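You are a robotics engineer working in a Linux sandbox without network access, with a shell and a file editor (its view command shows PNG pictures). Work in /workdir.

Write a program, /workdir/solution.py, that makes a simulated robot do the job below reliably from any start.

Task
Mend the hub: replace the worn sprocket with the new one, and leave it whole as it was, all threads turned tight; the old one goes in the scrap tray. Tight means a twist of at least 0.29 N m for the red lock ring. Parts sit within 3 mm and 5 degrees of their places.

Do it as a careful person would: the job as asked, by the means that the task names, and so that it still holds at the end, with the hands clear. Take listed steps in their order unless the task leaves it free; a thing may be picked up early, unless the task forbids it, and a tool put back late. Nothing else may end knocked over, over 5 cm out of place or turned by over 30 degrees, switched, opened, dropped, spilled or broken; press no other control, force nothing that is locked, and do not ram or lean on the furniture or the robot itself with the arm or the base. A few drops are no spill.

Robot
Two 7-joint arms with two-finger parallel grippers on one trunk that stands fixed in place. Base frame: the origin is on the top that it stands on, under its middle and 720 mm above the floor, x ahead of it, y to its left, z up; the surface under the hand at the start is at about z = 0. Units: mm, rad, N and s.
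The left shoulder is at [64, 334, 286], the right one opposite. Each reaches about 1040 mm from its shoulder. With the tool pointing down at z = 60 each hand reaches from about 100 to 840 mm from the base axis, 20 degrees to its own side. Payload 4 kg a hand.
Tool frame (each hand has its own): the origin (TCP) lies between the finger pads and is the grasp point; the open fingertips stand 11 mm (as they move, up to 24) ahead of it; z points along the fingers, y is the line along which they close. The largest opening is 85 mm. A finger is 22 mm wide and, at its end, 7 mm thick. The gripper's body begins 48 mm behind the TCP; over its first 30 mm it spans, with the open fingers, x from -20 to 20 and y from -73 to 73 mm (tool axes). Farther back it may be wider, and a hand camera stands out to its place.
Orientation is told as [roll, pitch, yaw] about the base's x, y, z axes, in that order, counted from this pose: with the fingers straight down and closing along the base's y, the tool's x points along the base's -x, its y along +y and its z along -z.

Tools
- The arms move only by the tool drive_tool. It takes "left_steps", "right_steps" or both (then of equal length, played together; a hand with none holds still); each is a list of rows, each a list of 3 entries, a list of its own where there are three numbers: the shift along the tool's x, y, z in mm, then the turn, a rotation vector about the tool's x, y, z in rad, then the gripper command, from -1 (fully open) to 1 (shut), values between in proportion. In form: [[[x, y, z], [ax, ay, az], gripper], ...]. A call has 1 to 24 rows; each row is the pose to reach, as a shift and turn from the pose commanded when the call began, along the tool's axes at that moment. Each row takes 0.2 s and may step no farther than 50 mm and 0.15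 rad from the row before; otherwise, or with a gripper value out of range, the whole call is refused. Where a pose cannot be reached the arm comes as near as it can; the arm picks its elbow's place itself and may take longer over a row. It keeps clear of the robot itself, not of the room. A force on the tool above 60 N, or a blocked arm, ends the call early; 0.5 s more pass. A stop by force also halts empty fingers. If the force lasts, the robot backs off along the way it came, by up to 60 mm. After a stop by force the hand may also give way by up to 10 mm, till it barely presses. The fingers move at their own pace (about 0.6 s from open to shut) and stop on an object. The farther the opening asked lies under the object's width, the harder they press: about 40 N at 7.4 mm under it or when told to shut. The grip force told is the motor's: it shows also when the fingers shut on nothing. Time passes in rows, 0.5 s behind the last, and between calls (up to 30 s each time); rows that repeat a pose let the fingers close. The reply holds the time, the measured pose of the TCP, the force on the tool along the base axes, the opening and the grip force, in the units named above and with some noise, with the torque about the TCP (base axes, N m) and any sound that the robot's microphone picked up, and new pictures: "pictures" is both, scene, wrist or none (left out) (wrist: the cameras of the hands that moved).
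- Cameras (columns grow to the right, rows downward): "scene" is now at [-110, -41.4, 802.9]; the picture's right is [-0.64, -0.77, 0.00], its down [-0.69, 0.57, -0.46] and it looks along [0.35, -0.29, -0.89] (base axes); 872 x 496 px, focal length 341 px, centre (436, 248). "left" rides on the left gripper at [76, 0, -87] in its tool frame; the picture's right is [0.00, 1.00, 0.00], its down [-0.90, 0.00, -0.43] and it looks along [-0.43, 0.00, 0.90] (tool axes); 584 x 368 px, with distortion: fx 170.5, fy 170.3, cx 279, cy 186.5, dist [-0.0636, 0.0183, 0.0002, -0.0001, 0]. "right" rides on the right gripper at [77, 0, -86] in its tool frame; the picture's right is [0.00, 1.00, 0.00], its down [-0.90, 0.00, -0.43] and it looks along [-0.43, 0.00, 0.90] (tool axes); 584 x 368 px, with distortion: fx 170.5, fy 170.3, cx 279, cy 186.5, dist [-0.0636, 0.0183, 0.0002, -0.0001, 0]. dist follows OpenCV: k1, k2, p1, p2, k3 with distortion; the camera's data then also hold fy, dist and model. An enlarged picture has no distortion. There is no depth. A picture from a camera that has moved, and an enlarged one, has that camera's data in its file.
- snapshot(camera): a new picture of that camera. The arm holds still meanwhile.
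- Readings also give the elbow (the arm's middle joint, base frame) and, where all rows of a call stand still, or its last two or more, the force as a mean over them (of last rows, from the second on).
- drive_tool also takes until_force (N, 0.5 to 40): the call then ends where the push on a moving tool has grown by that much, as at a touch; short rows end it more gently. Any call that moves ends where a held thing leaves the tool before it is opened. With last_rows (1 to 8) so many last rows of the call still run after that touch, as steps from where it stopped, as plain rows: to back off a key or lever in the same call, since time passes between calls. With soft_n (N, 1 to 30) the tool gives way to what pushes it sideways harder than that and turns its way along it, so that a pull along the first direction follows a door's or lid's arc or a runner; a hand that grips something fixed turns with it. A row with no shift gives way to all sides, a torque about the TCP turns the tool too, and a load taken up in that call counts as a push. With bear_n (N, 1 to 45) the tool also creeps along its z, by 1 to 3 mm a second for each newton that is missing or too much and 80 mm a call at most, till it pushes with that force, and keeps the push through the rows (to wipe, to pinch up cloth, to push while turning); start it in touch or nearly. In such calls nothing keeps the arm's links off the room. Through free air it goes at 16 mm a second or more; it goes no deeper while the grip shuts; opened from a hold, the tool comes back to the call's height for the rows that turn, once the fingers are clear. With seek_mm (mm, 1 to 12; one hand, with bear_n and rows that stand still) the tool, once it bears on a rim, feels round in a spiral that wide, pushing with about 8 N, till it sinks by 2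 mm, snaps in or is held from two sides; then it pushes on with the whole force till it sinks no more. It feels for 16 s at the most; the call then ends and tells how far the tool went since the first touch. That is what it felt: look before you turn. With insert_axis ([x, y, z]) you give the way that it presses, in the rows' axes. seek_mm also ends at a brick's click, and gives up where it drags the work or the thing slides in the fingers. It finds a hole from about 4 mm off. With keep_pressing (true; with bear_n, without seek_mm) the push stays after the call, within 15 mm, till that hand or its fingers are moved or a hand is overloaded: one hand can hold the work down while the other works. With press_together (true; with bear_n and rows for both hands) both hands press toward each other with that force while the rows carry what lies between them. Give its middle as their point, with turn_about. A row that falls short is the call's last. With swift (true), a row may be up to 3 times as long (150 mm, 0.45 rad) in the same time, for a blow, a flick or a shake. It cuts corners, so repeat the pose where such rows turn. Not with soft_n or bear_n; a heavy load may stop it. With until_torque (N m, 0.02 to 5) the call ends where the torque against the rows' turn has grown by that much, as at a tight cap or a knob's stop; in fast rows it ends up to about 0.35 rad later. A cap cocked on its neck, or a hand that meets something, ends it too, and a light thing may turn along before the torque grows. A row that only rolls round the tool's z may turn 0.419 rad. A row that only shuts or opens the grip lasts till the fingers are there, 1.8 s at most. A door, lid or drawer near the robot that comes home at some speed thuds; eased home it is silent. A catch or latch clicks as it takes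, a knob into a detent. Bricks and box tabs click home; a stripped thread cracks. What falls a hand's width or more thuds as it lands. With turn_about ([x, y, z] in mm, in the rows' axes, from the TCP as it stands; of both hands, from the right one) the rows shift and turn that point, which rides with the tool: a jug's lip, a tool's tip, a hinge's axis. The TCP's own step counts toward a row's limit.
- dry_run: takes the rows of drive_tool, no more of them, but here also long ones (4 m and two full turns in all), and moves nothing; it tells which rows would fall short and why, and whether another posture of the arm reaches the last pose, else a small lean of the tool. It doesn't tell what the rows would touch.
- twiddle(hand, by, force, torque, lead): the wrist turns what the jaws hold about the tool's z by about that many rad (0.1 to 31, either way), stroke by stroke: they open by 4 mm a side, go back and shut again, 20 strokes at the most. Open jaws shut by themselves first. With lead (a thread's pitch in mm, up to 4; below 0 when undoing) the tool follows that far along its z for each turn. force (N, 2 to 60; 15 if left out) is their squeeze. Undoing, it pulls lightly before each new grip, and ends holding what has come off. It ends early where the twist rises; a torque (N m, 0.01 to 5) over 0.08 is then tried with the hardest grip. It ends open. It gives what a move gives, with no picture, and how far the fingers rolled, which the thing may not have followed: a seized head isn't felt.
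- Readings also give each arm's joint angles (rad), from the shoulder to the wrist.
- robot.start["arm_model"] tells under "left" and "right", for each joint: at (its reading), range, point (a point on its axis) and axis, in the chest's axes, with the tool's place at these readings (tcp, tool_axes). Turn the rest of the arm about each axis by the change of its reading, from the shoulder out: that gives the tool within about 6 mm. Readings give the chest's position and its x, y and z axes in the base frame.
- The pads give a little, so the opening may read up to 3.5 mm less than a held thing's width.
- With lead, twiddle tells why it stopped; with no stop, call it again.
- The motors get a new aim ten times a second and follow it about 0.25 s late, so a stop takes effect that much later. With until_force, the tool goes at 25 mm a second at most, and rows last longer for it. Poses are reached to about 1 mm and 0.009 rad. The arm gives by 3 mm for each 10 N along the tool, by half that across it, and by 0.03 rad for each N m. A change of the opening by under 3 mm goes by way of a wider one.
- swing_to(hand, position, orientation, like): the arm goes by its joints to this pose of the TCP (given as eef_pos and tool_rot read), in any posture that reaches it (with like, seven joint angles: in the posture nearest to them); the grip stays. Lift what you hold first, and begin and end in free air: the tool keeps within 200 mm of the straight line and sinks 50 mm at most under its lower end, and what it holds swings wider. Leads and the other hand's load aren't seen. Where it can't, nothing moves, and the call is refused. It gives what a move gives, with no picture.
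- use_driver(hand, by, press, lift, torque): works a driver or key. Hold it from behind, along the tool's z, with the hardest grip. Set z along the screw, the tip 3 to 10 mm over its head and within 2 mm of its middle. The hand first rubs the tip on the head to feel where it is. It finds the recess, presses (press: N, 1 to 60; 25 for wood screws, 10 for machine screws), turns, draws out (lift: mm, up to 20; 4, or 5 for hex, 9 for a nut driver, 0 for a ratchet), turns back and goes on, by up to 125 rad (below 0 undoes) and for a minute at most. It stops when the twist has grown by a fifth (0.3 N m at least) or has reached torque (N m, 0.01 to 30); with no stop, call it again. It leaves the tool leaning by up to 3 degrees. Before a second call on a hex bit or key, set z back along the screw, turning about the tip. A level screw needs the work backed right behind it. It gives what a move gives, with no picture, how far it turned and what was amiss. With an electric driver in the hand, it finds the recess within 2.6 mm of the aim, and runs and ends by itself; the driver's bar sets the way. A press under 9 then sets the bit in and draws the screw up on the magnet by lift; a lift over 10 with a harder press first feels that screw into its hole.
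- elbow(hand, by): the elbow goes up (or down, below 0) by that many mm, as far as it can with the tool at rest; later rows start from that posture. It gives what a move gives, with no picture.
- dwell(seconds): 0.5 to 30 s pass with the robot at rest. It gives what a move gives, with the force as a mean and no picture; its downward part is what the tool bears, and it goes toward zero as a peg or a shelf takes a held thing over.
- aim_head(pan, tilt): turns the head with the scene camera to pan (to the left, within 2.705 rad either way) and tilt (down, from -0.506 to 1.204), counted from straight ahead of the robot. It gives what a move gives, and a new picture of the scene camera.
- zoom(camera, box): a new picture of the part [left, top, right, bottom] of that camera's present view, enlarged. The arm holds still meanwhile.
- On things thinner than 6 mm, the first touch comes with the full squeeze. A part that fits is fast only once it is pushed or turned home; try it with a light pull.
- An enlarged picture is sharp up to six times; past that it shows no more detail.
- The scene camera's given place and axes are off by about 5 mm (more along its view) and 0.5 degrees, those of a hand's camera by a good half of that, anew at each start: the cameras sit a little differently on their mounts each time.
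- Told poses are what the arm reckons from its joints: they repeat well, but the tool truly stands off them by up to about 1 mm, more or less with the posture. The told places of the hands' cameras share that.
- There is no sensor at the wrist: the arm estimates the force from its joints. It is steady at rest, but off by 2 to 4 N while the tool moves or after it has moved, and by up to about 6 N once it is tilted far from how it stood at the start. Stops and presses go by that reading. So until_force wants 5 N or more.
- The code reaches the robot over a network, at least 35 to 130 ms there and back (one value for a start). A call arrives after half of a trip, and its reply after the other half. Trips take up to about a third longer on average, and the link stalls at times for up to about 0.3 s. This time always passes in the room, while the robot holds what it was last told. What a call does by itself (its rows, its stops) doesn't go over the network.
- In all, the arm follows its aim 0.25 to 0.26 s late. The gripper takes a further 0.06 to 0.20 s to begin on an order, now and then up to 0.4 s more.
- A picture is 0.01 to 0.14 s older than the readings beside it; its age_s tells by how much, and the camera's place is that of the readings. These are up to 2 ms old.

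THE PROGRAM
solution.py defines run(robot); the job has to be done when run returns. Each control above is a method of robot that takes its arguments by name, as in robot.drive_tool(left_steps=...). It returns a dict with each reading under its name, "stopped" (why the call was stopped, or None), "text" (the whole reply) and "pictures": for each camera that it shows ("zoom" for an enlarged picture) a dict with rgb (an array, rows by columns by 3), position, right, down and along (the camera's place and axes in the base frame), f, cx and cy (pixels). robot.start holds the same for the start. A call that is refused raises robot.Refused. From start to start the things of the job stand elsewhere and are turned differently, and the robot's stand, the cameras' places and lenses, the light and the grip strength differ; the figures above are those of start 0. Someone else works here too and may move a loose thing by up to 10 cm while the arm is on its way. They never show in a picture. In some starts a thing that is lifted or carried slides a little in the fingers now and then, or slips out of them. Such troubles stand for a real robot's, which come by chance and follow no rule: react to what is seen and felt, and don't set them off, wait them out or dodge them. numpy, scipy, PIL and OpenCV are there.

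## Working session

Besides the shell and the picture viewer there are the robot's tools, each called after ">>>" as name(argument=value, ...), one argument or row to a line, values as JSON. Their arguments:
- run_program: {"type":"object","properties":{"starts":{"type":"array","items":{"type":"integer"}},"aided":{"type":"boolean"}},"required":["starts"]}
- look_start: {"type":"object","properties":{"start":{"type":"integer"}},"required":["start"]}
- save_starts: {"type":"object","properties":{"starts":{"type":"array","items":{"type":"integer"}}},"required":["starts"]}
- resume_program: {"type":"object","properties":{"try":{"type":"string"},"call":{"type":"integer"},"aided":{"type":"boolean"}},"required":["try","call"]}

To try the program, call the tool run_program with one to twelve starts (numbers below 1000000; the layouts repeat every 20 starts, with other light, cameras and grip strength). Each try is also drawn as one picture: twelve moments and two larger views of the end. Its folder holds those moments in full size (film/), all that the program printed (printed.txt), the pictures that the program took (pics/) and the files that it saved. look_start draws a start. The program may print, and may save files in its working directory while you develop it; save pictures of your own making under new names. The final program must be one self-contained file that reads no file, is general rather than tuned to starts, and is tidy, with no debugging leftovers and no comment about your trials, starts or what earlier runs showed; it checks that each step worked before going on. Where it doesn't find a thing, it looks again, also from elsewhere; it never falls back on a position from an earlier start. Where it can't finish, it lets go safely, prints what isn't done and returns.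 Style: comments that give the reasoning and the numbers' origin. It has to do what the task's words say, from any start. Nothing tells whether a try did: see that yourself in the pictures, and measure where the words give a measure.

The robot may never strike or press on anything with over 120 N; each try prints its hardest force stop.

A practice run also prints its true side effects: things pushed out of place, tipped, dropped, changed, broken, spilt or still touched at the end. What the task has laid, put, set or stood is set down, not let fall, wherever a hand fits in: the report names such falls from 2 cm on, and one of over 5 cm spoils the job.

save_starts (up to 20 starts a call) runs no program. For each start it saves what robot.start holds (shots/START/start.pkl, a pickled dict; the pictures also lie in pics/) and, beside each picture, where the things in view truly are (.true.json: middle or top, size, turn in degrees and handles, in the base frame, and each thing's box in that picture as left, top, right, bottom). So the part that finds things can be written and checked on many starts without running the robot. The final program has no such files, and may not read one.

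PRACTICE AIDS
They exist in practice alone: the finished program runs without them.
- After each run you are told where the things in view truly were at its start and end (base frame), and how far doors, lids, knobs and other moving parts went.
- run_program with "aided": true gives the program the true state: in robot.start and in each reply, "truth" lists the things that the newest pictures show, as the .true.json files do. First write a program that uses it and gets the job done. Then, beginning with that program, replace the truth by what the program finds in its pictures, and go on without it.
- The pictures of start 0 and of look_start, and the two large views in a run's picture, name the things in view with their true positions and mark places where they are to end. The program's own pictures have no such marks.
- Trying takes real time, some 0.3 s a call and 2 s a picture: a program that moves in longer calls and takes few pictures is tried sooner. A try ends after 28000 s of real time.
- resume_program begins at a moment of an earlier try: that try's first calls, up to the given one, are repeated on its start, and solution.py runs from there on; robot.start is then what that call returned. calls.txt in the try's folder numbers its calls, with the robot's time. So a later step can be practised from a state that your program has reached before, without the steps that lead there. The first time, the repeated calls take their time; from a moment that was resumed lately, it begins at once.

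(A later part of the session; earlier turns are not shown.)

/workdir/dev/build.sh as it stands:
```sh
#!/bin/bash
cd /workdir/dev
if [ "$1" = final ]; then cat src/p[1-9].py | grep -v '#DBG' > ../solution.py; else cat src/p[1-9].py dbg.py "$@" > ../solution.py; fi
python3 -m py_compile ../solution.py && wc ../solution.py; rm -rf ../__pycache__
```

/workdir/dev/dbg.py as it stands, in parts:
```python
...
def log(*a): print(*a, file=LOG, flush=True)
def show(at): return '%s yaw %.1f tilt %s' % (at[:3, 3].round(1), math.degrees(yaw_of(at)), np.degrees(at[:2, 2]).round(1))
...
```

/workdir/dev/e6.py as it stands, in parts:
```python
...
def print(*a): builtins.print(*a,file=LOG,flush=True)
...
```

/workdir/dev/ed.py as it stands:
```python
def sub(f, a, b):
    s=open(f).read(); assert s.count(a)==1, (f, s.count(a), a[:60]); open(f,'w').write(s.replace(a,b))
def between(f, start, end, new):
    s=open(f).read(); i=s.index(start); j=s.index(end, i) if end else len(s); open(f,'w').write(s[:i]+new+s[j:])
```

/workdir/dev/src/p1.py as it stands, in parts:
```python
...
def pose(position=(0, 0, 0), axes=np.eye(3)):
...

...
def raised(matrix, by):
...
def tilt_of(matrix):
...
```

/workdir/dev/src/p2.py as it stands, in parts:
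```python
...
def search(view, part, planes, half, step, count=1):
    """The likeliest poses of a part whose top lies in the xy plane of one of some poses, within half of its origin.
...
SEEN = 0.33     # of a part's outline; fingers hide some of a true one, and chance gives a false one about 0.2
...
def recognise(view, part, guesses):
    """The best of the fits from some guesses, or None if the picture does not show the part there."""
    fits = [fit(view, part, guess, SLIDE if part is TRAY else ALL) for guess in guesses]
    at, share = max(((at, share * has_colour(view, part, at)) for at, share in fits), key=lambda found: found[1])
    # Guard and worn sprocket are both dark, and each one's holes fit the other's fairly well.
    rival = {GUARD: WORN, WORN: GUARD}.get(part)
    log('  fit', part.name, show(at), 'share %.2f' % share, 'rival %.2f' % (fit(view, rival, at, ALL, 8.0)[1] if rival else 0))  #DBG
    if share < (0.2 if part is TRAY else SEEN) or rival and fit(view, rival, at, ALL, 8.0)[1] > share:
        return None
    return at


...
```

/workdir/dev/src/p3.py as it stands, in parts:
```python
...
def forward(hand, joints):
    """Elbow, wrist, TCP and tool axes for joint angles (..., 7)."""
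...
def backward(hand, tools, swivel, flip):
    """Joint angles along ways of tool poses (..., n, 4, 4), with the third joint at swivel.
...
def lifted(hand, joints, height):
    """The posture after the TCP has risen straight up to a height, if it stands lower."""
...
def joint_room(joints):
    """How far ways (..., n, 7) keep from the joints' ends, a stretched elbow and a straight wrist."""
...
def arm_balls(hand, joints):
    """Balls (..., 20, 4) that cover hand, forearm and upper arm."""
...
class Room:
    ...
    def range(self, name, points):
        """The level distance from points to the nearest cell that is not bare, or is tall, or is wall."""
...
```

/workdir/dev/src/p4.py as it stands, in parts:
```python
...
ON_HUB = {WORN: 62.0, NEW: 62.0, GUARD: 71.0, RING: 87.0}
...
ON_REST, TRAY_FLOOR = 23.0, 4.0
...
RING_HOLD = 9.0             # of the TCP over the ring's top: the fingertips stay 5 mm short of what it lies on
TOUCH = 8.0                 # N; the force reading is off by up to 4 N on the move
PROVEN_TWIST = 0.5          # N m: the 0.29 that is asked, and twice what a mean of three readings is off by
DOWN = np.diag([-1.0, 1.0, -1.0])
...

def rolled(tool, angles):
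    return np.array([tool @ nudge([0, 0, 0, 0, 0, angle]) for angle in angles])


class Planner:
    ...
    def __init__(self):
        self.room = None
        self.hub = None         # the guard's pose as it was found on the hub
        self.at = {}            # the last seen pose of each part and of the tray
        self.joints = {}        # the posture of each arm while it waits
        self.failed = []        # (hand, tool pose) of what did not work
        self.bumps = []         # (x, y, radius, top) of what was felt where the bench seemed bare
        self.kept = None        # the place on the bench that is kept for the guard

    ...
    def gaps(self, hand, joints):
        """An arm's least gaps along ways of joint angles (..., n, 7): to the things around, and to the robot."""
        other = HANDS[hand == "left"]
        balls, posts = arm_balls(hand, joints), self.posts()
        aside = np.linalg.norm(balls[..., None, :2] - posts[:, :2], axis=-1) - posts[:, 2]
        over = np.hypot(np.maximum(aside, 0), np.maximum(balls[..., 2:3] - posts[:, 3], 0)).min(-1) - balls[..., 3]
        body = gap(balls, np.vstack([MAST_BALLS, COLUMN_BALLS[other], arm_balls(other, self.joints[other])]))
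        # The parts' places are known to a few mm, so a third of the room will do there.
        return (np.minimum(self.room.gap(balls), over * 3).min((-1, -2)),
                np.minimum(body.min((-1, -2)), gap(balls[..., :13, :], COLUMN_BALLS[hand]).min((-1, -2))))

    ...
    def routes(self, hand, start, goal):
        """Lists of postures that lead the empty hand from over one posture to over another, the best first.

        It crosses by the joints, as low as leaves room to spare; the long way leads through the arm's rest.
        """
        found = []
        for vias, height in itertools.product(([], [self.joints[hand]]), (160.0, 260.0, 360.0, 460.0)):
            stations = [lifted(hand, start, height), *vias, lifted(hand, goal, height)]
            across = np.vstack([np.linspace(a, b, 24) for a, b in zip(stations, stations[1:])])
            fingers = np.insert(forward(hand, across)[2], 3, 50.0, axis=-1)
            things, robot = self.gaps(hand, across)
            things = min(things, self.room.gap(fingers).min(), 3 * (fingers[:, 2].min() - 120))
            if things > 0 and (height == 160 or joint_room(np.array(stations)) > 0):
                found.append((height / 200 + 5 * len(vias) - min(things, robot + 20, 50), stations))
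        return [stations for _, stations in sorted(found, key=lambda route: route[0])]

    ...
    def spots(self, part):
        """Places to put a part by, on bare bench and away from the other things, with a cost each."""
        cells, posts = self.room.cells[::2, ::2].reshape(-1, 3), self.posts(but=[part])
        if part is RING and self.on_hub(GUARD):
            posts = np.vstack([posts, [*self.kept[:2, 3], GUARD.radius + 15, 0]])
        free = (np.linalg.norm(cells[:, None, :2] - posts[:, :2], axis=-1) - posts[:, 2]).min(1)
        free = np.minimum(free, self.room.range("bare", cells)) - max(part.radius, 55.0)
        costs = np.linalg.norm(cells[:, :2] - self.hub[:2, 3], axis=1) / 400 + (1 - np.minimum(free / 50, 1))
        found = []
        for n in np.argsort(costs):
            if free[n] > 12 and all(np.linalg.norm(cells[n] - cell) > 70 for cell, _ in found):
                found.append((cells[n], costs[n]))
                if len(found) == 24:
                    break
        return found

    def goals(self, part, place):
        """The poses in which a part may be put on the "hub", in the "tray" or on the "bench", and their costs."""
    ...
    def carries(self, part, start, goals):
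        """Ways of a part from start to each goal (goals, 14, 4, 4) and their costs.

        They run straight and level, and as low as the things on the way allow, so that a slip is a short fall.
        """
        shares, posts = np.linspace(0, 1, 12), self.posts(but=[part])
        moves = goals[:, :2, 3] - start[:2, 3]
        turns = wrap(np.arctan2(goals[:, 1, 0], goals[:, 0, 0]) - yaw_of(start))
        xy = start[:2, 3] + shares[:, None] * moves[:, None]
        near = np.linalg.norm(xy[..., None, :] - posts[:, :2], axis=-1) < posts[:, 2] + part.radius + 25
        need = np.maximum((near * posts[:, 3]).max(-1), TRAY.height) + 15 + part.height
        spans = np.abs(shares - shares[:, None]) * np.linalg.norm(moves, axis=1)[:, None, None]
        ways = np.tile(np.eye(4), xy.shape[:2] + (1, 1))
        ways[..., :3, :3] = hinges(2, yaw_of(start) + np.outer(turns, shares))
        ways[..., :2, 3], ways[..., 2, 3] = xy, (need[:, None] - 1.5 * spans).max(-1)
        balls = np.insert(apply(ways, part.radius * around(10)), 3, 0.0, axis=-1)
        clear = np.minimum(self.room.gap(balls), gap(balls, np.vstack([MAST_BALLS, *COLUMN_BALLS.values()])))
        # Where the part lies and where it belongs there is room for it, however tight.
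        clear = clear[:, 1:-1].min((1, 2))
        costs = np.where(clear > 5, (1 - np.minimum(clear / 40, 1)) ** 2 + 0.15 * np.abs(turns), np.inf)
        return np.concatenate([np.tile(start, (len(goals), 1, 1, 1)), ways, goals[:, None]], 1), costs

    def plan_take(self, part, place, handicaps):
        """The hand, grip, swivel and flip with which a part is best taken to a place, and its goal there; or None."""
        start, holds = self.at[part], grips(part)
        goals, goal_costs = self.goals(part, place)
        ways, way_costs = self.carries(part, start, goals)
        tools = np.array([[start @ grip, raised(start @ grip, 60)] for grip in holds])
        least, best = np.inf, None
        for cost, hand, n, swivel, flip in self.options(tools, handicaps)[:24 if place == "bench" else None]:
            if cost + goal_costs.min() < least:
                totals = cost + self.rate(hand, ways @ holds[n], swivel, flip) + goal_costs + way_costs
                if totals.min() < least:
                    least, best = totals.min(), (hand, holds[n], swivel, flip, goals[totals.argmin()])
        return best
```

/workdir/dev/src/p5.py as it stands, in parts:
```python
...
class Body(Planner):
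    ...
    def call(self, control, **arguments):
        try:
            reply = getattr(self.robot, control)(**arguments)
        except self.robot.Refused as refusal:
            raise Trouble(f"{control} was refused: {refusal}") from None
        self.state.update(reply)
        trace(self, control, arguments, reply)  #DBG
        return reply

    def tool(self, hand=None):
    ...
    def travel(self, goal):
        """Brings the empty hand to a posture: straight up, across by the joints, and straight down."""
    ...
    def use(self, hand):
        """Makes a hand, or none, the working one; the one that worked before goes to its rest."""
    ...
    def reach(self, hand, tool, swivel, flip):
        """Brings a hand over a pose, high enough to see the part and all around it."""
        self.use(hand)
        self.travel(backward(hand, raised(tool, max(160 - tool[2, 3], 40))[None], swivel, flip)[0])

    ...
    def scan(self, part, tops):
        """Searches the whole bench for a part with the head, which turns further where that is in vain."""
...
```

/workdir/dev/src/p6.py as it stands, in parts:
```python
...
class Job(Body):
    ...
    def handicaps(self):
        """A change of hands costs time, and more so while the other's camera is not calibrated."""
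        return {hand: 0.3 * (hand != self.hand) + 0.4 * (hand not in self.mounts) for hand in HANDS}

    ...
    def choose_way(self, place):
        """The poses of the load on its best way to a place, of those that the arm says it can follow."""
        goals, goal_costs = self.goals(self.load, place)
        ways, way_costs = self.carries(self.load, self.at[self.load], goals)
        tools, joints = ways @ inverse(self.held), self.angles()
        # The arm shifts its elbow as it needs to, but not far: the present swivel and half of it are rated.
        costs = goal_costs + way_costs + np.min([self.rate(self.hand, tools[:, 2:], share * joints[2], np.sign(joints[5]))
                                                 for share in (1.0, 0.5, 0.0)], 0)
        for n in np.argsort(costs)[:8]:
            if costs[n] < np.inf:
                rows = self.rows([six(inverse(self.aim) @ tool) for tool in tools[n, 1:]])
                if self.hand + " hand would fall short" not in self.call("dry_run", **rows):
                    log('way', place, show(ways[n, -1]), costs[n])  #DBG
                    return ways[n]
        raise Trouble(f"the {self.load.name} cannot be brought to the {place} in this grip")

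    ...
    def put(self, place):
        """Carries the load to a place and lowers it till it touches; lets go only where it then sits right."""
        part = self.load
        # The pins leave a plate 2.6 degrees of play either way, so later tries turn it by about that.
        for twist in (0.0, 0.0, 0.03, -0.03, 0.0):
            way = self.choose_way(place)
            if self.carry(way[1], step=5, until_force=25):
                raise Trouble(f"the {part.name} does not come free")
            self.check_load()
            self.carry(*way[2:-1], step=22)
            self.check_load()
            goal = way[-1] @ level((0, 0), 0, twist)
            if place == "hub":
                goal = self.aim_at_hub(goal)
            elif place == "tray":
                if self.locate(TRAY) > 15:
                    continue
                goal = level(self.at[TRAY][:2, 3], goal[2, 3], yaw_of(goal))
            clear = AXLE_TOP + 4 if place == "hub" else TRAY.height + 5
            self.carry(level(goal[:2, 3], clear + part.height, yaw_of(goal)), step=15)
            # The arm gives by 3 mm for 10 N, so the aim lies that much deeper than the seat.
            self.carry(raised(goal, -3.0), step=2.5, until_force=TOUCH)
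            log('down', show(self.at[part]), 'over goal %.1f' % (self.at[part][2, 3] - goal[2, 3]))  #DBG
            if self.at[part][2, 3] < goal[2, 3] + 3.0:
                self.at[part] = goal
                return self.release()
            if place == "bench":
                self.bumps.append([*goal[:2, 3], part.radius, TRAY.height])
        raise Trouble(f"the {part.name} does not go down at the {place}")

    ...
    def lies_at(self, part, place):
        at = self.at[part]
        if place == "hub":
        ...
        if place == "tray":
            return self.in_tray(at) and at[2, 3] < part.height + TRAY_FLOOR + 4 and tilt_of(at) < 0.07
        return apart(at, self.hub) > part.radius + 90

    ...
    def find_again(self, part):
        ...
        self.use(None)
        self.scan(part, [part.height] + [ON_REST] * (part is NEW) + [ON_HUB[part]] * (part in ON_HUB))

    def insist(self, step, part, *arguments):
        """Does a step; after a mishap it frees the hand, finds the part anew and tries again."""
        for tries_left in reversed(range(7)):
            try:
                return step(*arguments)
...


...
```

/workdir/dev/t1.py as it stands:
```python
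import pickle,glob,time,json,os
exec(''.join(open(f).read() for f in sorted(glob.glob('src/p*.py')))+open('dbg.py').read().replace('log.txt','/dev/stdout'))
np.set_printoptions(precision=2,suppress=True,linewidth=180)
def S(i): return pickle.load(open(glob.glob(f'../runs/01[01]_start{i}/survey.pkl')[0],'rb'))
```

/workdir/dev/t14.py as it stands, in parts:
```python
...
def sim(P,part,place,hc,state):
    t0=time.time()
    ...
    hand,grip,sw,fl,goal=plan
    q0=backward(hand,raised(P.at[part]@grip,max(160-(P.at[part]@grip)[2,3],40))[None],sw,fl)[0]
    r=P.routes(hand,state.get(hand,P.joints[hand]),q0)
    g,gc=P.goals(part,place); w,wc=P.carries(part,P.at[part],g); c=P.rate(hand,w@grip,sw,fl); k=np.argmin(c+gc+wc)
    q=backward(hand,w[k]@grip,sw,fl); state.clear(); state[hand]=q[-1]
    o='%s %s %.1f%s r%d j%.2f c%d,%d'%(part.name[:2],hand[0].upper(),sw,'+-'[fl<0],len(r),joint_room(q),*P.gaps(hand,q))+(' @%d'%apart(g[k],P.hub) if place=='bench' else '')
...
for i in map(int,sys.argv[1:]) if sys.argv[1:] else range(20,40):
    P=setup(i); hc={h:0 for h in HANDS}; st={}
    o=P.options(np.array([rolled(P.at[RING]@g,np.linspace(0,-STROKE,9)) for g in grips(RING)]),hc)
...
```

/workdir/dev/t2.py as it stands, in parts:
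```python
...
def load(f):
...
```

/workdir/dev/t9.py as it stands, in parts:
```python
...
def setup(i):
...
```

```bash
cd /workdir/dev; cat > /tmp/e.py <<'E'
from ed import *
sub('src/p2.py','(0.2 if part is TRAY else SEEN)','(0.25 if part is TRAY else SEEN)')
# resting arm
sub('src/p4.py','''        body = gap(balls, np.vstack([MAST_BALLS, COLUMN_BALLS[other], arm_balls(other, self.joints[other])]))
''','''        # The robot refuses ways that come near the resting arm or its fingers, so that arm counts 20 mm thicker.
        resting = np.vstack([arm_balls(other, self.joints[other]), [*forward(other, self.joints[other])[2], 50]])
        body = gap(balls, np.vstack([MAST_BALLS, COLUMN_BALLS[other], resting + [0, 0, 0, 20]]))
''')
sub('src/p4.py','''def rolled(tool, angles):''','''def hover(at):
    """The pose from which the hand comes down to this one: high enough to see a part and all around it."""
    return raised(at, max(160 - at[2, 3], 40))


def rolled(tool, angles):''')
sub('src/p4.py','''        """Ways of a part from start to each goal (goals, 14, 4, 4) and their costs.

        They run straight and level, and as low as the things on the way allow, so that a slip is a short fall.
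''','''        """Ways of a part from start to each goal and up again (goals, 15, 4, 4), and their costs.

        They run straight and level, and as low as the things on the way allow, so that a slip is a short fall.
        The last pose stands for the hand's way off, and back when it fetches the part again.
''')
sub('src/p4.py','''        return np.concatenate([np.tile(start, (len(goals), 1, 1, 1)), ways, goals[:, None]], 1), costs''',
'''        ends = np.array([[goal, hover(goal)] for goal in goals])
        return np.concatenate([np.tile(start, (len(goals), 1, 1, 1)), ways, ends], 1), costs''')
sub('src/p4.py','raised(start @ grip, 60)','hover(start @ grip)')
sub('src/p5.py','''        """Brings a hand over a pose, high enough to see the part and all around it."""
        self.use(hand)
        self.travel(backward(hand, raised(tool, max(160 - tool[2, 3], 40))[None], swivel, flip)[0])''','''        """Brings a hand to hover over a pose."""
        self.use(hand)
        self.travel(backward(hand, hover(tool)[None], swivel, flip)[0])''')
sub('src/p5.py','''        except self.robot.Refused as refusal:
''','''        except self.robot.Refused as refusal:
            log('REFUSED', control, refusal)  #DBG
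''')
sub('src/p6.py','''        """A change of hands costs time, and more so while the other's camera is not calibrated."""
        return {hand: 0.3 * (hand != self.hand) + 0.4 * (hand not in self.mounts) for hand in HANDS}''',
'''        """A change of hands costs time, more so with a camera to calibrate; but a hand that fails gives way."""
        return {hand: 0.3 * (hand != self.hand) + 0.4 * (hand not in self.mounts)
                + 0.25 * sum(failed == hand for failed, _ in self.failed) for hand in HANDS}''')
sub('src/p6.py','''for tool in tools[n, 1:]])''','''for tool in tools[n, 1:-1]])''')
sub('src/p6.py','''                    log('way', place, show(ways[n, -1]), costs[n])  #DBG
                    return ways[n]''','''                    log('way', place, show(ways[n, -2]), costs[n])  #DBG
                    return ways[n, :-1]''')
sub('src/p6.py','''            if self.at[part][2, 3] < goal[2, 3] + 3.0:''','''            if self.at[part][2, 3] < goal[2, 3] + SLACK[part]:''')
sub('src/p4.py','''TOUCH = 8.0 ''','''# A part that is this much too high has not gone home: the axle's shoulder holds the ring up by 4 mm, the pins
# hold the guard up by 8 and a sprocket by 12. The height of a sprocket in the hand reads up to 3 mm high.
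SLACK = {RING: 3.0, GUARD: 4.5, WORN: 8.0, NEW: 8.0}
TOUCH = 8.0 ''')
sub('src/p6.py','''at[2, 3] < part.height + TRAY_FLOOR + 4 and tilt_of(at) < 0.07''','''at[2, 3] < part.height + TRAY_FLOOR + SLACK[part] and tilt_of(at) < 0.09''')
sub('src/p6.py','''        self.scan(part, [part.height] + [ON_REST] * (part is NEW) + [ON_HUB[part]] * (part in ON_HUB))''',
'''        self.scan(part, {part.height, ON_HUB.get(part, part.height)} | ({ON_REST} if part is NEW else set()))''')
sub('src/p6.py','''        for tries_left in reversed(range(7)):
''','''        self.failed = []
        for tries_left in reversed(range(7)):
''')
E
PYTHONPATH=. python3 /tmp/e.py
sed -i 's/raised(P.at\[part\]@grip,max(160-(P.at\[part\]@grip)\[2,3\],40))/hover(P.at[part]@grip)/; s/state\[hand\]=q\[-1\]/state[hand]=q[-2]/' t14.py; time python3 t14.py
```

```text
20 l 0.00 | lo L 0.0+ r8 j0.51 c98,51 @201 | ch L 0.0+ r8 j0.53 c63,176 @251 | wo R -0.5+ r8 j0.39 c55,149 | ne R 0.0+ r6 j0.38 c79,84 | ch L 0.0+ r6 j0.53 c63,176 | lo L 0.0+ r8 j0.51 c98,51
21 l 0.00 | lo L 0.0+ r2 j0.41 c96,262 @210 | ch L 0.0+ r5 j0.40 c79,262 @277 | wo L 0.0+ r3 j0.36 c55,83 | ne L 0.0+ r4 j0.42 c83,272 | ch L 0.0+ r3 j0.43 c79,262 | lo L 0.0+ r5 j0.41 c96,262
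22 l 0.00 | lo L -0.5+ r8 j0.65 c128,37 @215 T3 | ch L 0.0+ r8 j0.57 c55,148 @302 | wo L 0.0+ r3 j0.38 c46,92 | ne L -0.5+ r4 j0.32 c58,126 | ch L 0.0+ r4 j0.57 c55,148 | lo L -0.5+ r8 j0.65 c97,38
23 r 0.00 | lo R 0.0+ r8 j0.59 c40,74 @226 T3 | ch L -0.5+ r8 j0.38 c79,152 @342 T2 | wo L -0.5+ r6 j0.42 c55,36 | ne L 0.0+ r6 j0.37 c47,156 | ch L -0.5+ r6 j0.40 c79,152 | lo L 0.0+ r8 j0.32 c40,92
24 l 0.00 | lo L 0.0+ r8 j0.51 c71,51 @252 T3 | ch L 0.0- r8 j0.21 c77,81 @354 T2 | wo L 0.0+ r4 j0.45 c50,75 | ne R -0.5+ r6 j0.32 c83,89 | ch L 0.0- r4 j0.21 c77,81 | lo L 0.0+ r8 j0.51 c71,51
25 l 0.74 | lo L 0.0+ r8 j0.08 c5,-18 @398 T3 | ch L -0.5+ r3 j0.45 c69,170 @426 | wo R -1.0+ r6 j0.26 c55,33 | ne L -0.5+ r6 j0.42 c75,168 | ch L -0.5+ r4 j0.42 c69,169 | lo L -0.5+ r3 j0.09 c13,25
26 l 0.00 | lo L 0.0+ r6 j0.41 c97,262 @210 | ch L 0.0+ r8 j0.42 c79,274 @297 | wo L 0.0+ r4 j0.36 c55,84 | ne L -0.5+ r4 j0.42 c83,235 | ch L 0.0+ r4 j0.42 c79,271 | lo L 0.0+ r8 j0.41 c97,262
27 l 0.00 | lo L 0.0+ r2 j0.52 c109,228 @237 | ch L 0.0+ r4 j0.32 c79,247 @213 | wo L -0.5+ r4 j0.64 c47,177 | ne L 0.0+ r4 j0.75 c83,271 | ch L 0.0+ r4 j0.32 c79,248 | lo L 0.0+ r4 j0.52 c109,224
28 l 0.00 | lo L 0.0+ r8 j0.54 c99,41 @220 T3 | ch L 0.0+ r8 j0.51 c63,175 @247 | wo L -0.5+ r4 j0.46 c49,80 | ne L -0.5+ r4 j0.41 c83,116 | ch L 0.0+ r6 j0.51 c63,175 | lo L 0.0+ r8 j0.54 c99,41
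29 l 0.00 | lo L 0.0+ r2 j0.45 c123,207 @251 T3 | ch L 0.0+ r4 j0.39 c79,273 @223 | wo L -0.5+ r4 j0.63 c48,163 | ne L 0.0+ r4 j0.68 c83,273 | ch L 0.0+ r4 j0.39 c79,273 | lo L 0.0+ r4 j0.45 c123,207
30 l 0.00 | lo L 0.0+ r6 j0.42 c134,244 @237 | ch L 0.0+ r4 j0.37 c79,279 @223 | wo L 0.0+ r6 j0.29 c53,52 | ne L 0.0+ r6 j0.35 c83,269 | ch L 0.0+ r6 j0.37 c79,278 | lo L 0.0+ r4 j0.42 c134,244
31 l 0.00 | lo L 0.0+ r6 j0.49 c106,255 @205 | ch L 0.0+ r8 j0.36 c79,268 @279 | wo L 0.0+ r3 j0.46 c55,57 | ne L 0.0+ r4 j0.61 c83,116 | ch L 0.0+ r4 j0.47 c79,115 | lo L 0.0+ r6 j0.49 c106,255
32 l 0.00 | lo L -0.5+ r8 j0.70 c134,29 @221 T3 | ch L 0.0+ r8 j0.43 c58,157 @296 | wo L 0.5+ r8 j0.33 c41,50 | ne L -0.5+ r7 j0.35 c55,107 | ch L 0.0+ r8 j0.43 c58,157 | lo L -0.5+ r8 j0.70 c134,29
33 l 0.00 | lo L 0.0+ r6 j0.40 c95,256 @209 | ch L 0.0+ r8 j0.38 c79,272 @293 | wo R 0.0+ r8 j0.52 c55,101 | ne L 0.5+ r6 j0.48 c83,201 | ch L 0.0+ r4 j0.38 c79,270 | lo L 0.0+ r8 j0.40 c95,256
34 l 0.00 | lo L 0.0+ r8 j0.56 c108,46 @212 T3 | ch L 0.0+ r8 j0.42 c76,183 @423 | wo L 0.5+ r6 j0.25 c40,83 | ne L 0.0+ r8 j0.39 c74,181 | ch L 0.0+ r6 j0.42 c76,183 | lo L 0.0+ r8 j0.56 c108,46
35 l 0.00 | lo L 0.0+ r8 j0.56 c134,46 @206 T3 | ch L -0.5+ r4 j0.30 c57,57 @286 T3 | wo R -0.5+ r8 j0.38 c54,148 | ne R 0.0+ r6 j0.38 c50,123 | ch L -0.5+ r6 j0.34 c57,57 | lo L 0.0+ r4 j0.56 c134,46
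36 l 0.00 | lo L 0.0+ r6 j0.49 c112,257 @205 | ch L 0.0+ r6 j0.49 c76,151 @293 | wo L 0.0+ r4 j0.51 c55,75 | ne L -0.5+ r4 j0.49 c83,224 | ch L 0.0+ r4 j0.61 c76,141 | lo L 0.0+ r6 j0.49 c112,257
37 l 0.12 | lo L 0.0+ r6 j0.25 c74,263 @266 T3 | ch L 0.0+ r2 j0.46 c79,282 @219 | wo L 0.0+ r4 j0.27 c55,229 | ne L 0.0+ r2 j0.36 c83,281 | ch L 0.0+ r4 j0.46 c79,281 | lo L 0.0+ r2 j0.43 c60,262
38 l 0.00 | lo L -0.5+ r8 j0.59 c134,36 @219 T3 | ch L 0.0+ r8 j0.39 c61,132 @270 | wo L 0.5+ r8 j0.30 c33,59 | ne L -0.5+ r5 j0.40 c71,55 | ch L 0.0+ r8 j0.39 c61,132 | lo L -0.5+ r8 j0.60 c134,40
39 l 0.00 | lo L 0.0+ r8 j0.53 c99,41 @221 T3 | ch L 0.0+ r8 j0.57 c55,174 @443 T2 | wo R -0.5+ r2 j0.29 c50,128 | ne R -0.5+ r1 j0.34 c62,113 | ch L 0.0+ r6 j0.57 c55,174 | lo L 0.0+ r8 j0.53 c99,41
real	1m53.016s
user	1m42.307s
sys	0m10.940s
```

>>> save_starts(
  starts=[100,101,102,103,104,105,106,107,108,109,110,111,112,113,114,115,116,117,118,119],
)

```text
shots/100: start.pkl, pics/000_scene.true.json, pics/000_right.true.json, pics/000_left.true.json
shots/101: start.pkl, pics/000_scene.true.json, pics/000_right.true.json, pics/000_left.true.json
shots/102: start.pkl, pics/000_scene.true.json, pics/000_right.true.json, pics/000_left.true.json
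shots/103: start.pkl, pics/000_scene.true.json, pics/000_right.true.json, pics/000_left.true.json
shots/104: start.pkl, pics/000_scene.true.json, pics/000_right.true.json, pics/000_left.true.json
shots/105: start.pkl, pics/000_scene.true.json, pics/000_right.true.json, pics/000_left.true.json
shots/106: start.pkl, pics/000_scene.true.json, pics/000_right.true.json, pics/000_left.true.json
shots/107: start.pkl, pics/000_scene.true.json, pics/000_right.true.json, pics/000_left.true.json
shots/108: start.pkl, pics/000_scene.true.json, pics/000_right.true.json, pics/000_left.true.json
shots/109: start.pkl, pics/000_scene.true.json, pics/000_right.true.json, pics/000_left.true.json
shots/110: start.pkl, pics/000_scene.true.json, pics/000_right.true.json, pics/000_left.true.json
shots/111: start.pkl, pics/000_scene.true.json, pics/000_right.true.json, pics/000_left.true.json
shots/112: start.pkl, pics/000_scene.true.json, pics/000_right.true.json, pics/000_left.true.json
shots/113: start.pkl, pics/000_scene.true.json, pics/000_right.true.json, pics/000_left.true.json
shots/114: start.pkl, pics/000_scene.true.json, pics/000_right.true.json, pics/000_left.true.json
shots/115: start.pkl, pics/000_scene.true.json, pics/000_right.true.json, pics/000_left.true.json
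shots/116: start.pkl, pics/000_scene.true.json, pics/000_right.true.json, pics/000_left.true.json
shots/117: start.pkl, pics/000_scene.true.json, pics/000_right.true.json, pics/000_left.true.json
shots/118: start.pkl, pics/000_scene.true.json, pics/000_right.true.json, pics/000_left.true.json
shots/119: start.pkl, pics/000_scene.true.json, pics/000_right.true.json, pics/000_left.true.json
```

>>> save_starts(
  starts=[120,121,122,123,124,125,126,127,128,129,130,131,132,133,134,135,136,137,138,139],
)

```text
shots/120: start.pkl, pics/000_scene.true.json, pics/000_right.true.json, pics/000_left.true.json
shots/121: start.pkl, pics/000_scene.true.json, pics/000_right.true.json, pics/000_left.true.json
shots/122: start.pkl, pics/000_scene.true.json, pics/000_right.true.json, pics/000_left.true.json
shots/123: start.pkl, pics/000_scene.true.json, pics/000_right.true.json, pics/000_left.true.json
shots/124: start.pkl, pics/000_scene.true.json, pics/000_right.true.json, pics/000_left.true.json
shots/125: start.pkl, pics/000_scene.true.json, pics/000_right.true.json, pics/000_left.true.json
shots/126: start.pkl, pics/000_scene.true.json, pics/000_right.true.json, pics/000_left.true.json
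shots/127: start.pkl, pics/000_scene.true.json, pics/000_right.true.json, pics/000_left.true.json
shots/128: start.pkl, pics/000_scene.true.json, pics/000_right.true.json, pics/000_left.true.json
shots/129: start.pkl, pics/000_scene.true.json, pics/000_right.true.json, pics/000_left.true.json
shots/130: start.pkl, pics/000_scene.true.json, pics/000_right.true.json, pics/000_left.true.json
shots/131: start.pkl, pics/000_scene.true.json, pics/000_right.true.json, pics/000_left.true.json
shots/132: start.pkl, pics/000_scene.true.json, pics/000_right.true.json, pics/000_left.true.json
shots/133: start.pkl, pics/000_scene.true.json, pics/000_right.true.json, pics/000_left.true.json
shots/134: start.pkl, pics/000_scene.true.json, pics/000_right.true.json, pics/000_left.true.json
shots/135: start.pkl, pics/000_scene.true.json, pics/000_right.true.json, pics/000_left.true.json
shots/136: start.pkl, pics/000_scene.true.json, pics/000_right.true.json, pics/000_left.true.json
shots/137: start.pkl, pics/000_scene.true.json, pics/000_right.true.json, pics/000_left.true.json
shots/138: start.pkl, pics/000_scene.true.json, pics/000_right.true.json, pics/000_left.true.json
shots/139: start.pkl, pics/000_scene.true.json, pics/000_right.true.json, pics/000_left.true.json
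```

```bash
cd /workdir/dev; cat t15.py; python3 - <<'E'
import pickle,numpy as np,math,json
from t1 import *
for k in range(20):
    o=[]
    for n in (100+k,120+k):
        s=pickle.load(open(f'../shots/{n}/start.pkl','rb'))
        o.append(' '.join('%s %4.0f r%3.0f z%3.0f'%(h[0],math.degrees(math.atan2(s[h+'_eef_pos'][1]-SHOULDER[h][1],s[h+'_eef_pos'][0]-60)),np.hypot(s[h+'_eef_pos'][1]-SHOULDER[h][1],s[h+'_eef_pos'][0]-60),s[h+'_eef_pos'][2]) for h in HANDS))
        t={x['name']:x for x in (lambda j:j if isinstance(j,list) else j['things'])(json.load(open(f'../shots/{n}/pics/000_scene.true.json')))}
        o.append(str([np.round(v.get('centre',v.get('top')))[:2].tolist() for kk,v in t.items() if 'guard' in kk or 'new' in kk]))
    print(k,' | '.join(o))
E
python3 t15.py 25
```

```text
[340.   0.   0.] 0.9
[-80. 260.   0.] 0.98
[280. -40.   0.] 1.0
[400. -40.   0.] 1.02
[-100.  180.    0.] 1.09
[340. -80.   0.] 1.1
[220. -80.   0.] 1.12
[480. -60.   0.] 1.14
[560. -40.   0.] 1.19
[ 280. -120.    0.] 1.19
[ 400. -120.    0.] 1.22
[ 180. -140.    0.] 1.28
[ 340. -160.    0.] 1.3
[-160.  220.    0.] 1.32
[ 240. -180.    0.] 1.35
[ 100. -160.    0.] 1.39
[540. 860.   0.] 1.39
[-60. 340.   0.] 1.4
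[ 400. -200.    0.] 1.42
[ 480. -140.    0.] 1.44
[ 300. -220.    0.] 1.44
[800. 640.   0.] 1.46
[620. 860.   0.] 1.51
[ 240. -260.    0.] 1.55
[600. 660.   9.] [280. -40.  16.]
```

View /tmp/a.png

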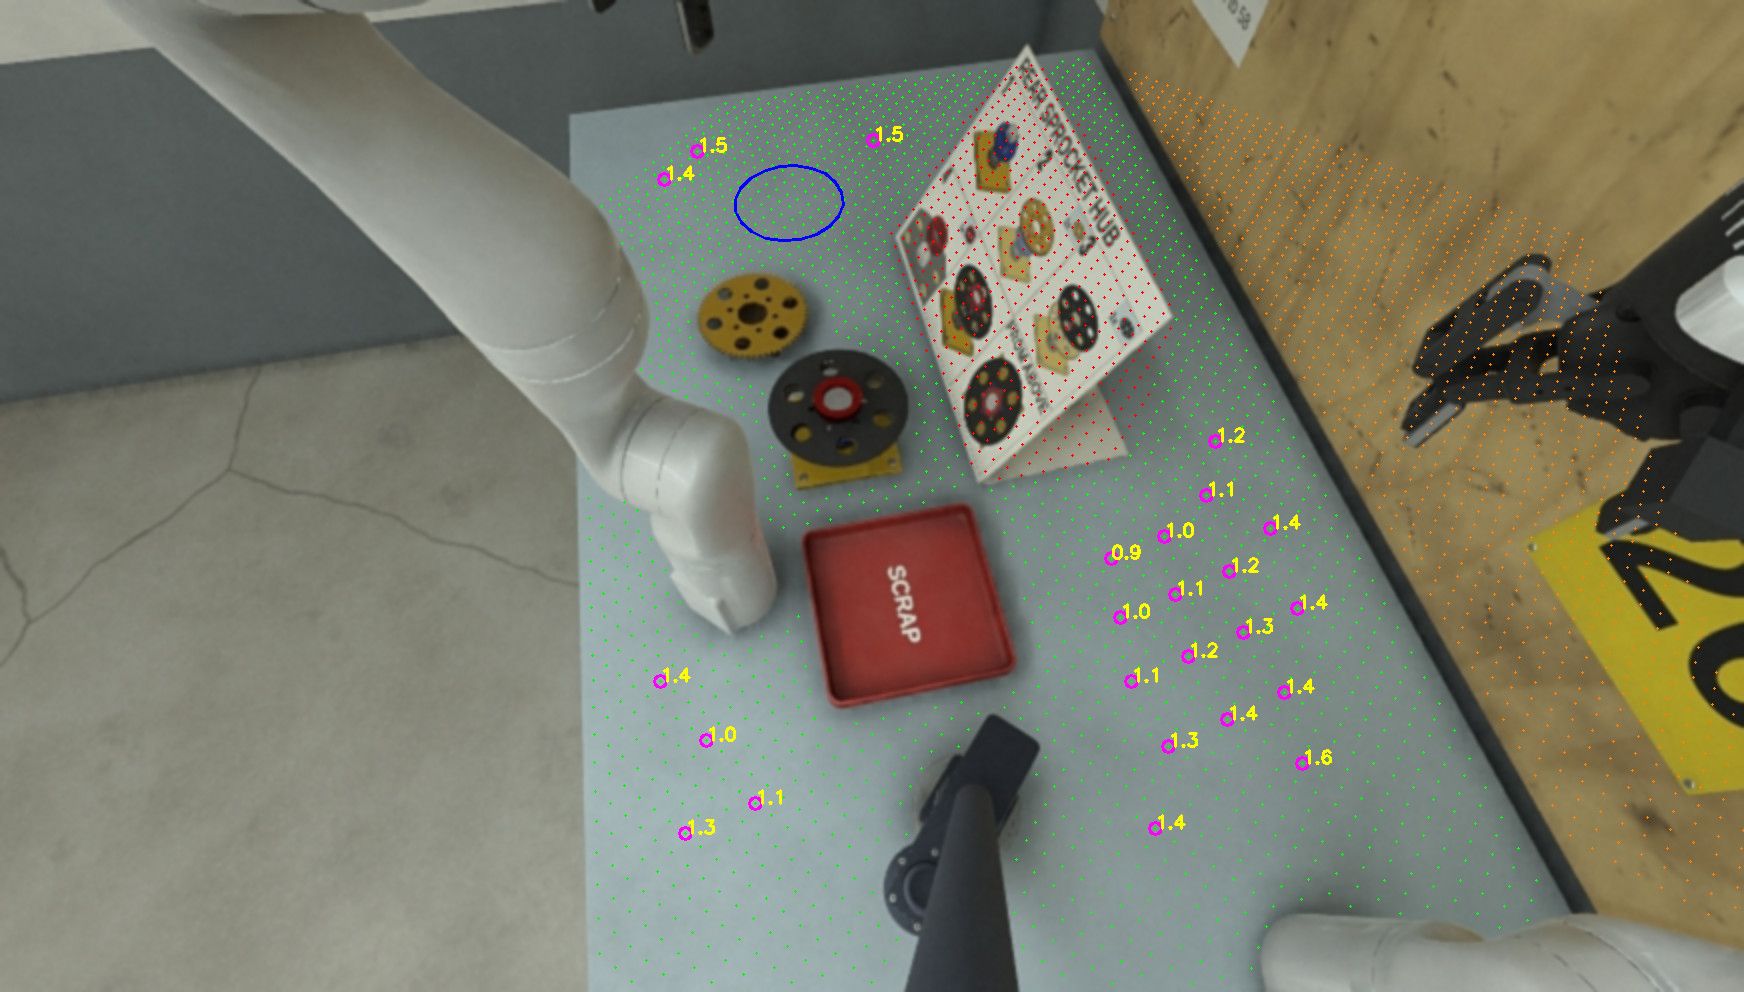

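```bash
cd /workdir/dev; sed -i "s#'/dev/stdout'#'/tmp/dbglog.txt'#" t1.py; python3 - <<'E'
import pickle,numpy as np,math,json
from t1 import *
for k in range(20):
    o=[]
    for n in (100+k,120+k):
        s=pickle.load(open(f'../shots/{n}/start.pkl','rb'))
        o.append(' '.join('%s %4.0f r%3.0f z%3.0f'%(h[0],math.degrees(math.atan2(s[h+'_eef_pos'][1]-SHOULDER[h][1],s[h+'_eef_pos'][0]-60)),np.hypot(s[h+'_eef_pos'][1]-SHOULDER[h][1],s[h+'_eef_pos'][0]-60),s[h+'_eef_pos'][2]) for h in HANDS))
        t={x['name']:x for x in (lambda j:j if isinstance(j,list) else j['things'])(json.load(open(f'../shots/{n}/pics/000_scene.true.json')))}
        o.append(str([np.round(v.get('centre',v.get('top')))[:2].tolist() for kk,v in t.items() if 'guard' in kk or 'new' in kk]))
    print(k,' | '.join(o))
E
```

```text
0 l  -33 r576 z316 r  -28 r319 z369 | [[184.0, 47.0], [260.0, -100.0]] | l  -35 r587 z283 r  -29 r332 z363 | [[184.0, 47.0], [260.0, -100.0]]
1 l   12 r392 z361 r   43 r434 z304 | [[789.0, 250.0], [600.0, 140.0]] | l    1 r368 z313 r   35 r481 z280 | [[789.0, 250.0], [600.0, 140.0]]
2 l  -52 r506 z377 r  -39 r415 z376 | [[190.0, 85.0], [210.0, -150.0]] | l  -52 r507 z350 r  -12 r320 z313 | [[190.0, 85.0], [210.0, -150.0]]
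3 l  -24 r402 z376 r   26 r419 z284 | [[341.0, 149.0], [210.0, 50.0]] | l  -14 r338 z323 r   36 r370 z371 | [[341.0, 149.0], [210.0, 50.0]]
4 l  -29 r439 z320 r    7 r409 z278 | [[347.0, 142.0], [260.0, 0.0]] | l  -27 r422 z321 r   11 r433 z295 | [[347.0, 142.0], [260.0, 0.0]]
5 l   33 r373 z322 r   48 r469 z322 | [[374.0, 547.0], [290.0, 347.0]] | l   24 r372 z359 r   49 r476 z351 | [[374.0, 547.0], [290.0, 347.0]]
6 l  -18 r362 z362 r   32 r461 z271 | [[842.0, 30.0], [600.0, 140.0]] | l   -3 r388 z307 r   40 r404 z358 | [[842.0, 30.0], [600.0, 140.0]]
7 l   -2 r383 z281 r   41 r414 z335 | [[729.0, 106.0], [500.0, 90.0]] | l  -15 r345 z379 r   39 r399 z340 | [[729.0, 106.0], [500.0, 90.0]]
8 l  -35 r589 z311 r  -16 r395 z285 | [[182.0, 92.0], [260.0, -100.0]] | l  -44 r547 z381 r   -9 r386 z330 | [[182.0, 92.0], [260.0, -100.0]]
9 l  -17 r357 z360 r   32 r463 z358 | [[692.0, 169.0], [550.0, 90.0]] | l  -28 r304 z375 r   28 r431 z301 | [[692.0, 169.0], [550.0, 90.0]]
10 l   10 r427 z325 r   40 r404 z375 | [[801.0, 177.0], [550.0, 140.0]] | l   12 r479 z284 r   41 r416 z348 | [[801.0, 177.0], [550.0, 140.0]]
11 l  -14 r449 z278 r   29 r439 z305 | [[773.0, 43.0], [600.0, 90.0]] | l   -7 r475 z282 r   39 r396 z359 | [[773.0, 43.0], [600.0, 90.0]]
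12 l  -43 r540 z381 r  -15 r367 z335 | [[162.0, 81.0], [210.0, -150.0]] | l  -45 r563 z381 r  -34 r344 z381 | [[162.0, 81.0], [210.0, -150.0]]
13 l   -2 r381 z324 r   38 r386 z378 | [[778.0, 76.0], [550.0, 140.0]] | l    3 r458 z297 r   43 r431 z283 | [[778.0, 76.0], [550.0, 140.0]]
14 l  -38 r504 z370 r  -20 r388 z309 | [[325.0, 97.0], [260.0, -100.0]] | l  -38 r504 z360 r  -19 r413 z357 | [[324.0, 98.0], [260.0, -100.0]]
15 l  -32 r463 z299 r   11 r322 z360 | [[332.0, 159.0], [260.0, -100.0]] | l  -29 r550 z300 r   -3 r437 z290 | [[332.0, 159.0], [260.0, -100.0]]
16 l   -5 r397 z307 r   38 r390 z339 | [[802.0, -28.0], [600.0, 90.0]] | l   -9 r422 z296 r   28 r431 z312 | [[802.0, -28.0], [600.0, 90.0]]
17 l    2 r362 z361 r   44 r438 z339 | [[744.0, 194.0], [600.0, 140.0]] | l    4 r452 z314 r   42 r424 z355 | [[744.0, 194.0], [600.0, 140.0]]
18 l  -32 r463 z352 r   10 r314 z351 | [[147.0, 125.0], [210.0, -50.0]] | l  -37 r501 z380 r  -11 r387 z326 | [[147.0, 125.0], [210.0, -50.0]]
19 l  -34 r481 z381 r   -9 r398 z314 | [[340.0, 144.0], [260.0, -100.0]] | l  -40 r524 z362 r  -10 r423 z327 | [[340.0, 144.0], [260.0, -100.0]]
```

```bash
cd /workdir/dev; sed -i 's/max(part.radius, 55.0)/max(part.radius, 42.0)/' src/p4.py; python3 - <<'E'
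s=open('t14.py').read()
s=s.replace("    P=setup(i); hc","""    P=setup(20+i%20)
    if i>=100:
        st=pickle.load(open(f'../shots/{i}/start.pkl','rb'))
        for h in HANDS:
            out=(np.array(st[h+'_eef_pos'])-SHOULDER[h])*[1,1,0]; j=st[h+'_joint angles']
            P.joints[h]=backward(h,pose(SHOULDER[h]*[1,1,0]+260*out/np.linalg.norm(out)+480*UP,DOWN)[None],j[2]*0.7,1)[0]
    t=S(20+i%20)['state']
    hc""")
open('t14.py','w').write(s)
E
(python3 t14.py 25 $(seq 100 119) > /tmp/o1.txt &  python3 t14.py $(seq 120 139) > /tmp/o2.txt; wait); cat /tmp/o1.txt /tmp/o2.txt | sed 's/ T[0-9]//g' | python3 -c "
import sys,re
for l in sys.stdin:
    bad=[p for p in l.strip().split(' | ')[1:] if 'FAIL' in p or ' r0' in p or float(re.search(r'j(\S+)',p)[1])<0.2 or min(map(int,re.search(r' c(\S+)',p)[1].split(',')))<25]
    print(l.split(' | ')[0], ''.join(p.split()[1] for p in l.strip().split(' | ')[1:]), bad)"
```

```text
25 l 0.74 LLRLLL ['lo L 0.0+ r8 j0.08 c68,118 @503', 'lo L 0.0+ r4 j0.09 c69,136']
100 l 0.00 LLRRLL []
101 l 0.00 LLLLLL []
102 l 0.00 LLLLLL []
103 r 0.00 RLLLLR []
104 l 0.00 LLLRLL []
105 l 0.74 LLRLLL ['lo L 0.0+ r8 j0.08 c68,118 @503', 'lo L 0.0+ r4 j0.09 c69,136']
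106 l 0.00 LLLLLL []
107 l 0.00 LLLLLL []
108 l 0.00 LLLLLL []
109 l 0.00 LLLLLL ['lo L 0.0+ r0 j0.45 c123,228 @251']
110 l 0.00 LLLLLL []
111 l 0.00 LLLLLL []
112 l 0.00 LLLLLL []
113 l 0.00 LLRLLL ['lo L 0.0+ r0 j0.41 c95,258 @192', 'ne L 0.5+ r0 j0.48 c83,204']
114 l 0.00 LLLLLL []
115 l 0.00 LLRRLL []
116 l 0.00 LLLLLL []
117 l 0.12 LLLLLL []
118 l 0.00 LLLLLL []
119 l 0.00 LLRRLL []
120 l 0.00 LLRRLL []
121 l 0.00 LLLLLL []
122 l 0.00 LLLLLL []
123 r 0.00 RRRRRR []
124 l 0.00 LLLRLL ['ne R -0.5+ r0 j0.32 c83,89']
125 l 0.74 LLRLLL ['lo L 0.0+ r8 j0.08 c68,118 @503', 'lo L 0.0+ r4 j0.09 c69,136']
126 l 0.00 LLLLLL ['lo L 0.0+ r0 j0.45 c80,260 @192']
127 l 0.00 LLLLLL []
128 l 0.00 LLLLLL []
129 l 0.00 LLLLLL []
130 l 0.00 LLLLLL []
131 l 0.00 LLLLLL []
132 l 0.00 LLLLLL []
133 l 0.00 LLRLLL []
134 l 0.00 LLLLLL []
135 l 0.00 LLRRRL []
136 l 0.00 LLLLLL []
137 l 0.12 LLLLLL []
138 l 0.00 LLLLLL []
139 l 0.00 LLRRLL []
```

```bash
cd /workdir/dev; cat > t19.py <<'E'
from t9 import *
def mk(i):
    P=setup(20+i%20)
    st=pickle.load(open(f'../shots/{i}/start.pkl','rb'))
    for h in HANDS:
        out=(np.array(st[h+'_eef_pos'])-SHOULDER[h])*[1,1,0]; j=st[h+'_joint angles']
        P.joints[h]=backward(h,pose(SHOULDER[h]*[1,1,0]+260*out/np.linalg.norm(out)+480*UP,DOWN)[None],j[2]*0.7,1)[0]
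    return P
if __name__=='__main__':
  for i,part,place,hand in ((109,RING,'bench','left'),(113,RING,'bench','left'),(126,RING,'bench','left'),(124,NEW,'hub','right')):
    P=mk(i); P.kept=P.plan_take(GUARD,'bench',{'left':0})[-1]
    h,grip,sw,fl,goal=P.plan_take(part,place,{hand:0}); q=backward(h,hover(P.at[part]@grip)[None],sw,fl)[0]
    print(i,P.joints[h],q,'gaps at rest',P.gaps(h,P.joints[h][None]),'goal',P.gaps(h,q[None]))
    for height in (160,260,360,460):
        across=np.linspace(lifted(h,P.joints[h],height),lifted(h,q,height),24); b=arm_balls(h,across); fingers=np.insert(forward(h,across)[2],3,50.0,axis=-1)
        print('  ',height,np.round(P.gaps(h,across)),P.room.gap(b).min(-1).round()[::3],P.room.gap(fingers).round()[::3],joint_room(across[[0,-1]]).round(2))
E
python3 t19.py
```

```text
109 [-1.27 -0.3  -1.08 -3.14 -1.08  0.3  -1.87] [0.46 0.69 0.   1.35 0.   1.1  2.15] gaps at rest (np.float64(509.54107822777394), np.float64(-69.79171713041038)) goal (np.float64(144.63054614240212), np.float64(229.56557678975634))
   160 [ 94. -58.] [559. 570. 557. 552. 547. 530. 427. 156.] [ 574.  950. 1187. 1259.  921.  550.  381.   82.] -3.44
   260 [151. -52.] [565. 574. 570. 552. 547. 533. 467. 249.] [ 580.  938. 1175. 1259.  968.  591.  410.  175.] -3.44
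   360 [199. -56.] [559. 569. 565. 552. 547. 533. 507. 332.] [ 574.  929. 1156. 1230.  985.  624.  450.  264.] -3.44
   460 [274. -63.] [559. 570. 557. 547. 533. 528. 504. 410.] [ 574.  890. 1096. 1164.  982.  674.  510.  336.] -3.44
113 [-1.54 -0.32 -1.03 -3.14 -1.03  0.32 -1.6 ] [0.35 0.66 0.   1.41 0.   1.08 2.27] gaps at rest (np.float64(495.55568649856696), np.float64(-67.59392093283651)) goal (np.float64(145.85505395068972), np.float64(259.52927612551656))
   160 [146. -55.] [553. 550. 536. 529. 522. 508. 485. 220.] [ 559.  822. 1013. 1160. 1199.  940.  692.  232.] -3.44
   260 [153. -49.] [553. 550. 543. 536. 529. 515. 500. 306.] [ 559.  803.  965. 1113. 1189. 1021.  771.  307.] -3.44
   360 [200. -53.] [553. 550. 543. 536. 529. 515. 501. 387.] [ 559.  782.  925. 1052. 1139. 1073.  808.  380.] -3.44
   460 [275. -60.] [546. 543. 536. 529. 522. 508. 485. 451.] [ 551.  762.  848.  937. 1021.  997.  789.  436.] -3.44
126 [-1.52 -0.31 -1.06 -3.14 -1.06  0.31 -1.63] [0.33 0.74 0.   1.25 0.   1.15 2.29] gaps at rest (np.float64(585.7692502089769), np.float64(-69.08451460030159)) goal (np.float64(236.61509971494343), np.float64(261.3716265264299))
   160 [191. -57.] [635. 637. 632. 626. 617. 567. 445. 233.] [ 645. 1020. 1248. 1182.  839.  540.  401.  164.] -3.44
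   260 [240. -51.] [642. 643. 638. 626. 619. 587. 465. 318.] [ 652. 1005. 1234. 1190.  868.  560.  430.  243.] -3.44
   360 [274. -55.] [642. 644. 631. 626. 619. 605. 495. 395.] [ 652.  997. 1211. 1176.  885.  590.  460.  315.] -3.44
   460 [328. -62.] [635. 638. 625. 619. 611. 584. 551. 457.] [ 645.  954. 1145. 1128.  878.  630.  520.  383.] -3.44
124 [-0.91 -0.18 -0.85  1.4  -0.14  1.86 -3.11] [ 1.56  0.9   0.5   1.15  0.13  1.29 -1.86] gaps at rest (np.float64(316.4480814498736), np.float64(212.2402608419638)) goal (np.float64(85.47860641874917), np.float64(-13.001012068055203))
   160 [ -14. -107.] [316. 304. 258. 194. 110.  41. -14.  37.] [276. 251. 196. 118.  31. -34. -10.  40.] -0.06
   260 [ 48. -95.] [316. 314. 281. 229. 162. 106.  65.  58.] [276. 257. 213. 158.  84.  27.   3.  30.] -0.06
   360 [133. -98.] [316. 324. 310. 269. 216. 174. 147. 133.] [276. 266. 241. 194. 138.  94.  70.  75.] -0.06
   460 [225. -98.] [316. 347. 350. 326. 295. 259. 241. 225.] [276. 288. 282. 255. 215. 178. 158. 152.] -0.3
```

```bash
cd /workdir/dev; cat > /tmp/e.py <<'E'
from ed import *
sub('src/p4.py','''            if things > 0 and (height == 160 or joint_room(np.array(stations)) > 0):
                found.append((height / 200 + 5 * len(vias) - min(things, robot + 20, 50), stations))''',
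'''            strained = height > 160 and joint_room(np.array(stations)) < 0
            if things > 0:
                found.append((height / 200 + 5 * len(vias) + 60 * strained - min(things, robot + 20, 50), stations))''')
E
PYTHONPATH=. python3 /tmp/e.py; ./build.sh; cat > sum.sh <<'E'
#!/bin/bash
for d in /workdir/runs/$1_start*; do echo "== $(basename $d) $(tail -2 $d/printed.txt | tr '\n' ' ' | cut -c1-200)"; grep -h "TROUBLE\|REFUSED" $d/log.txt | cut -c1-130 | uniq -c | head -${2:-8}; done
E
chmod +x sum.sh
```

```text
 1299  9044 69291 ../solution.py
```

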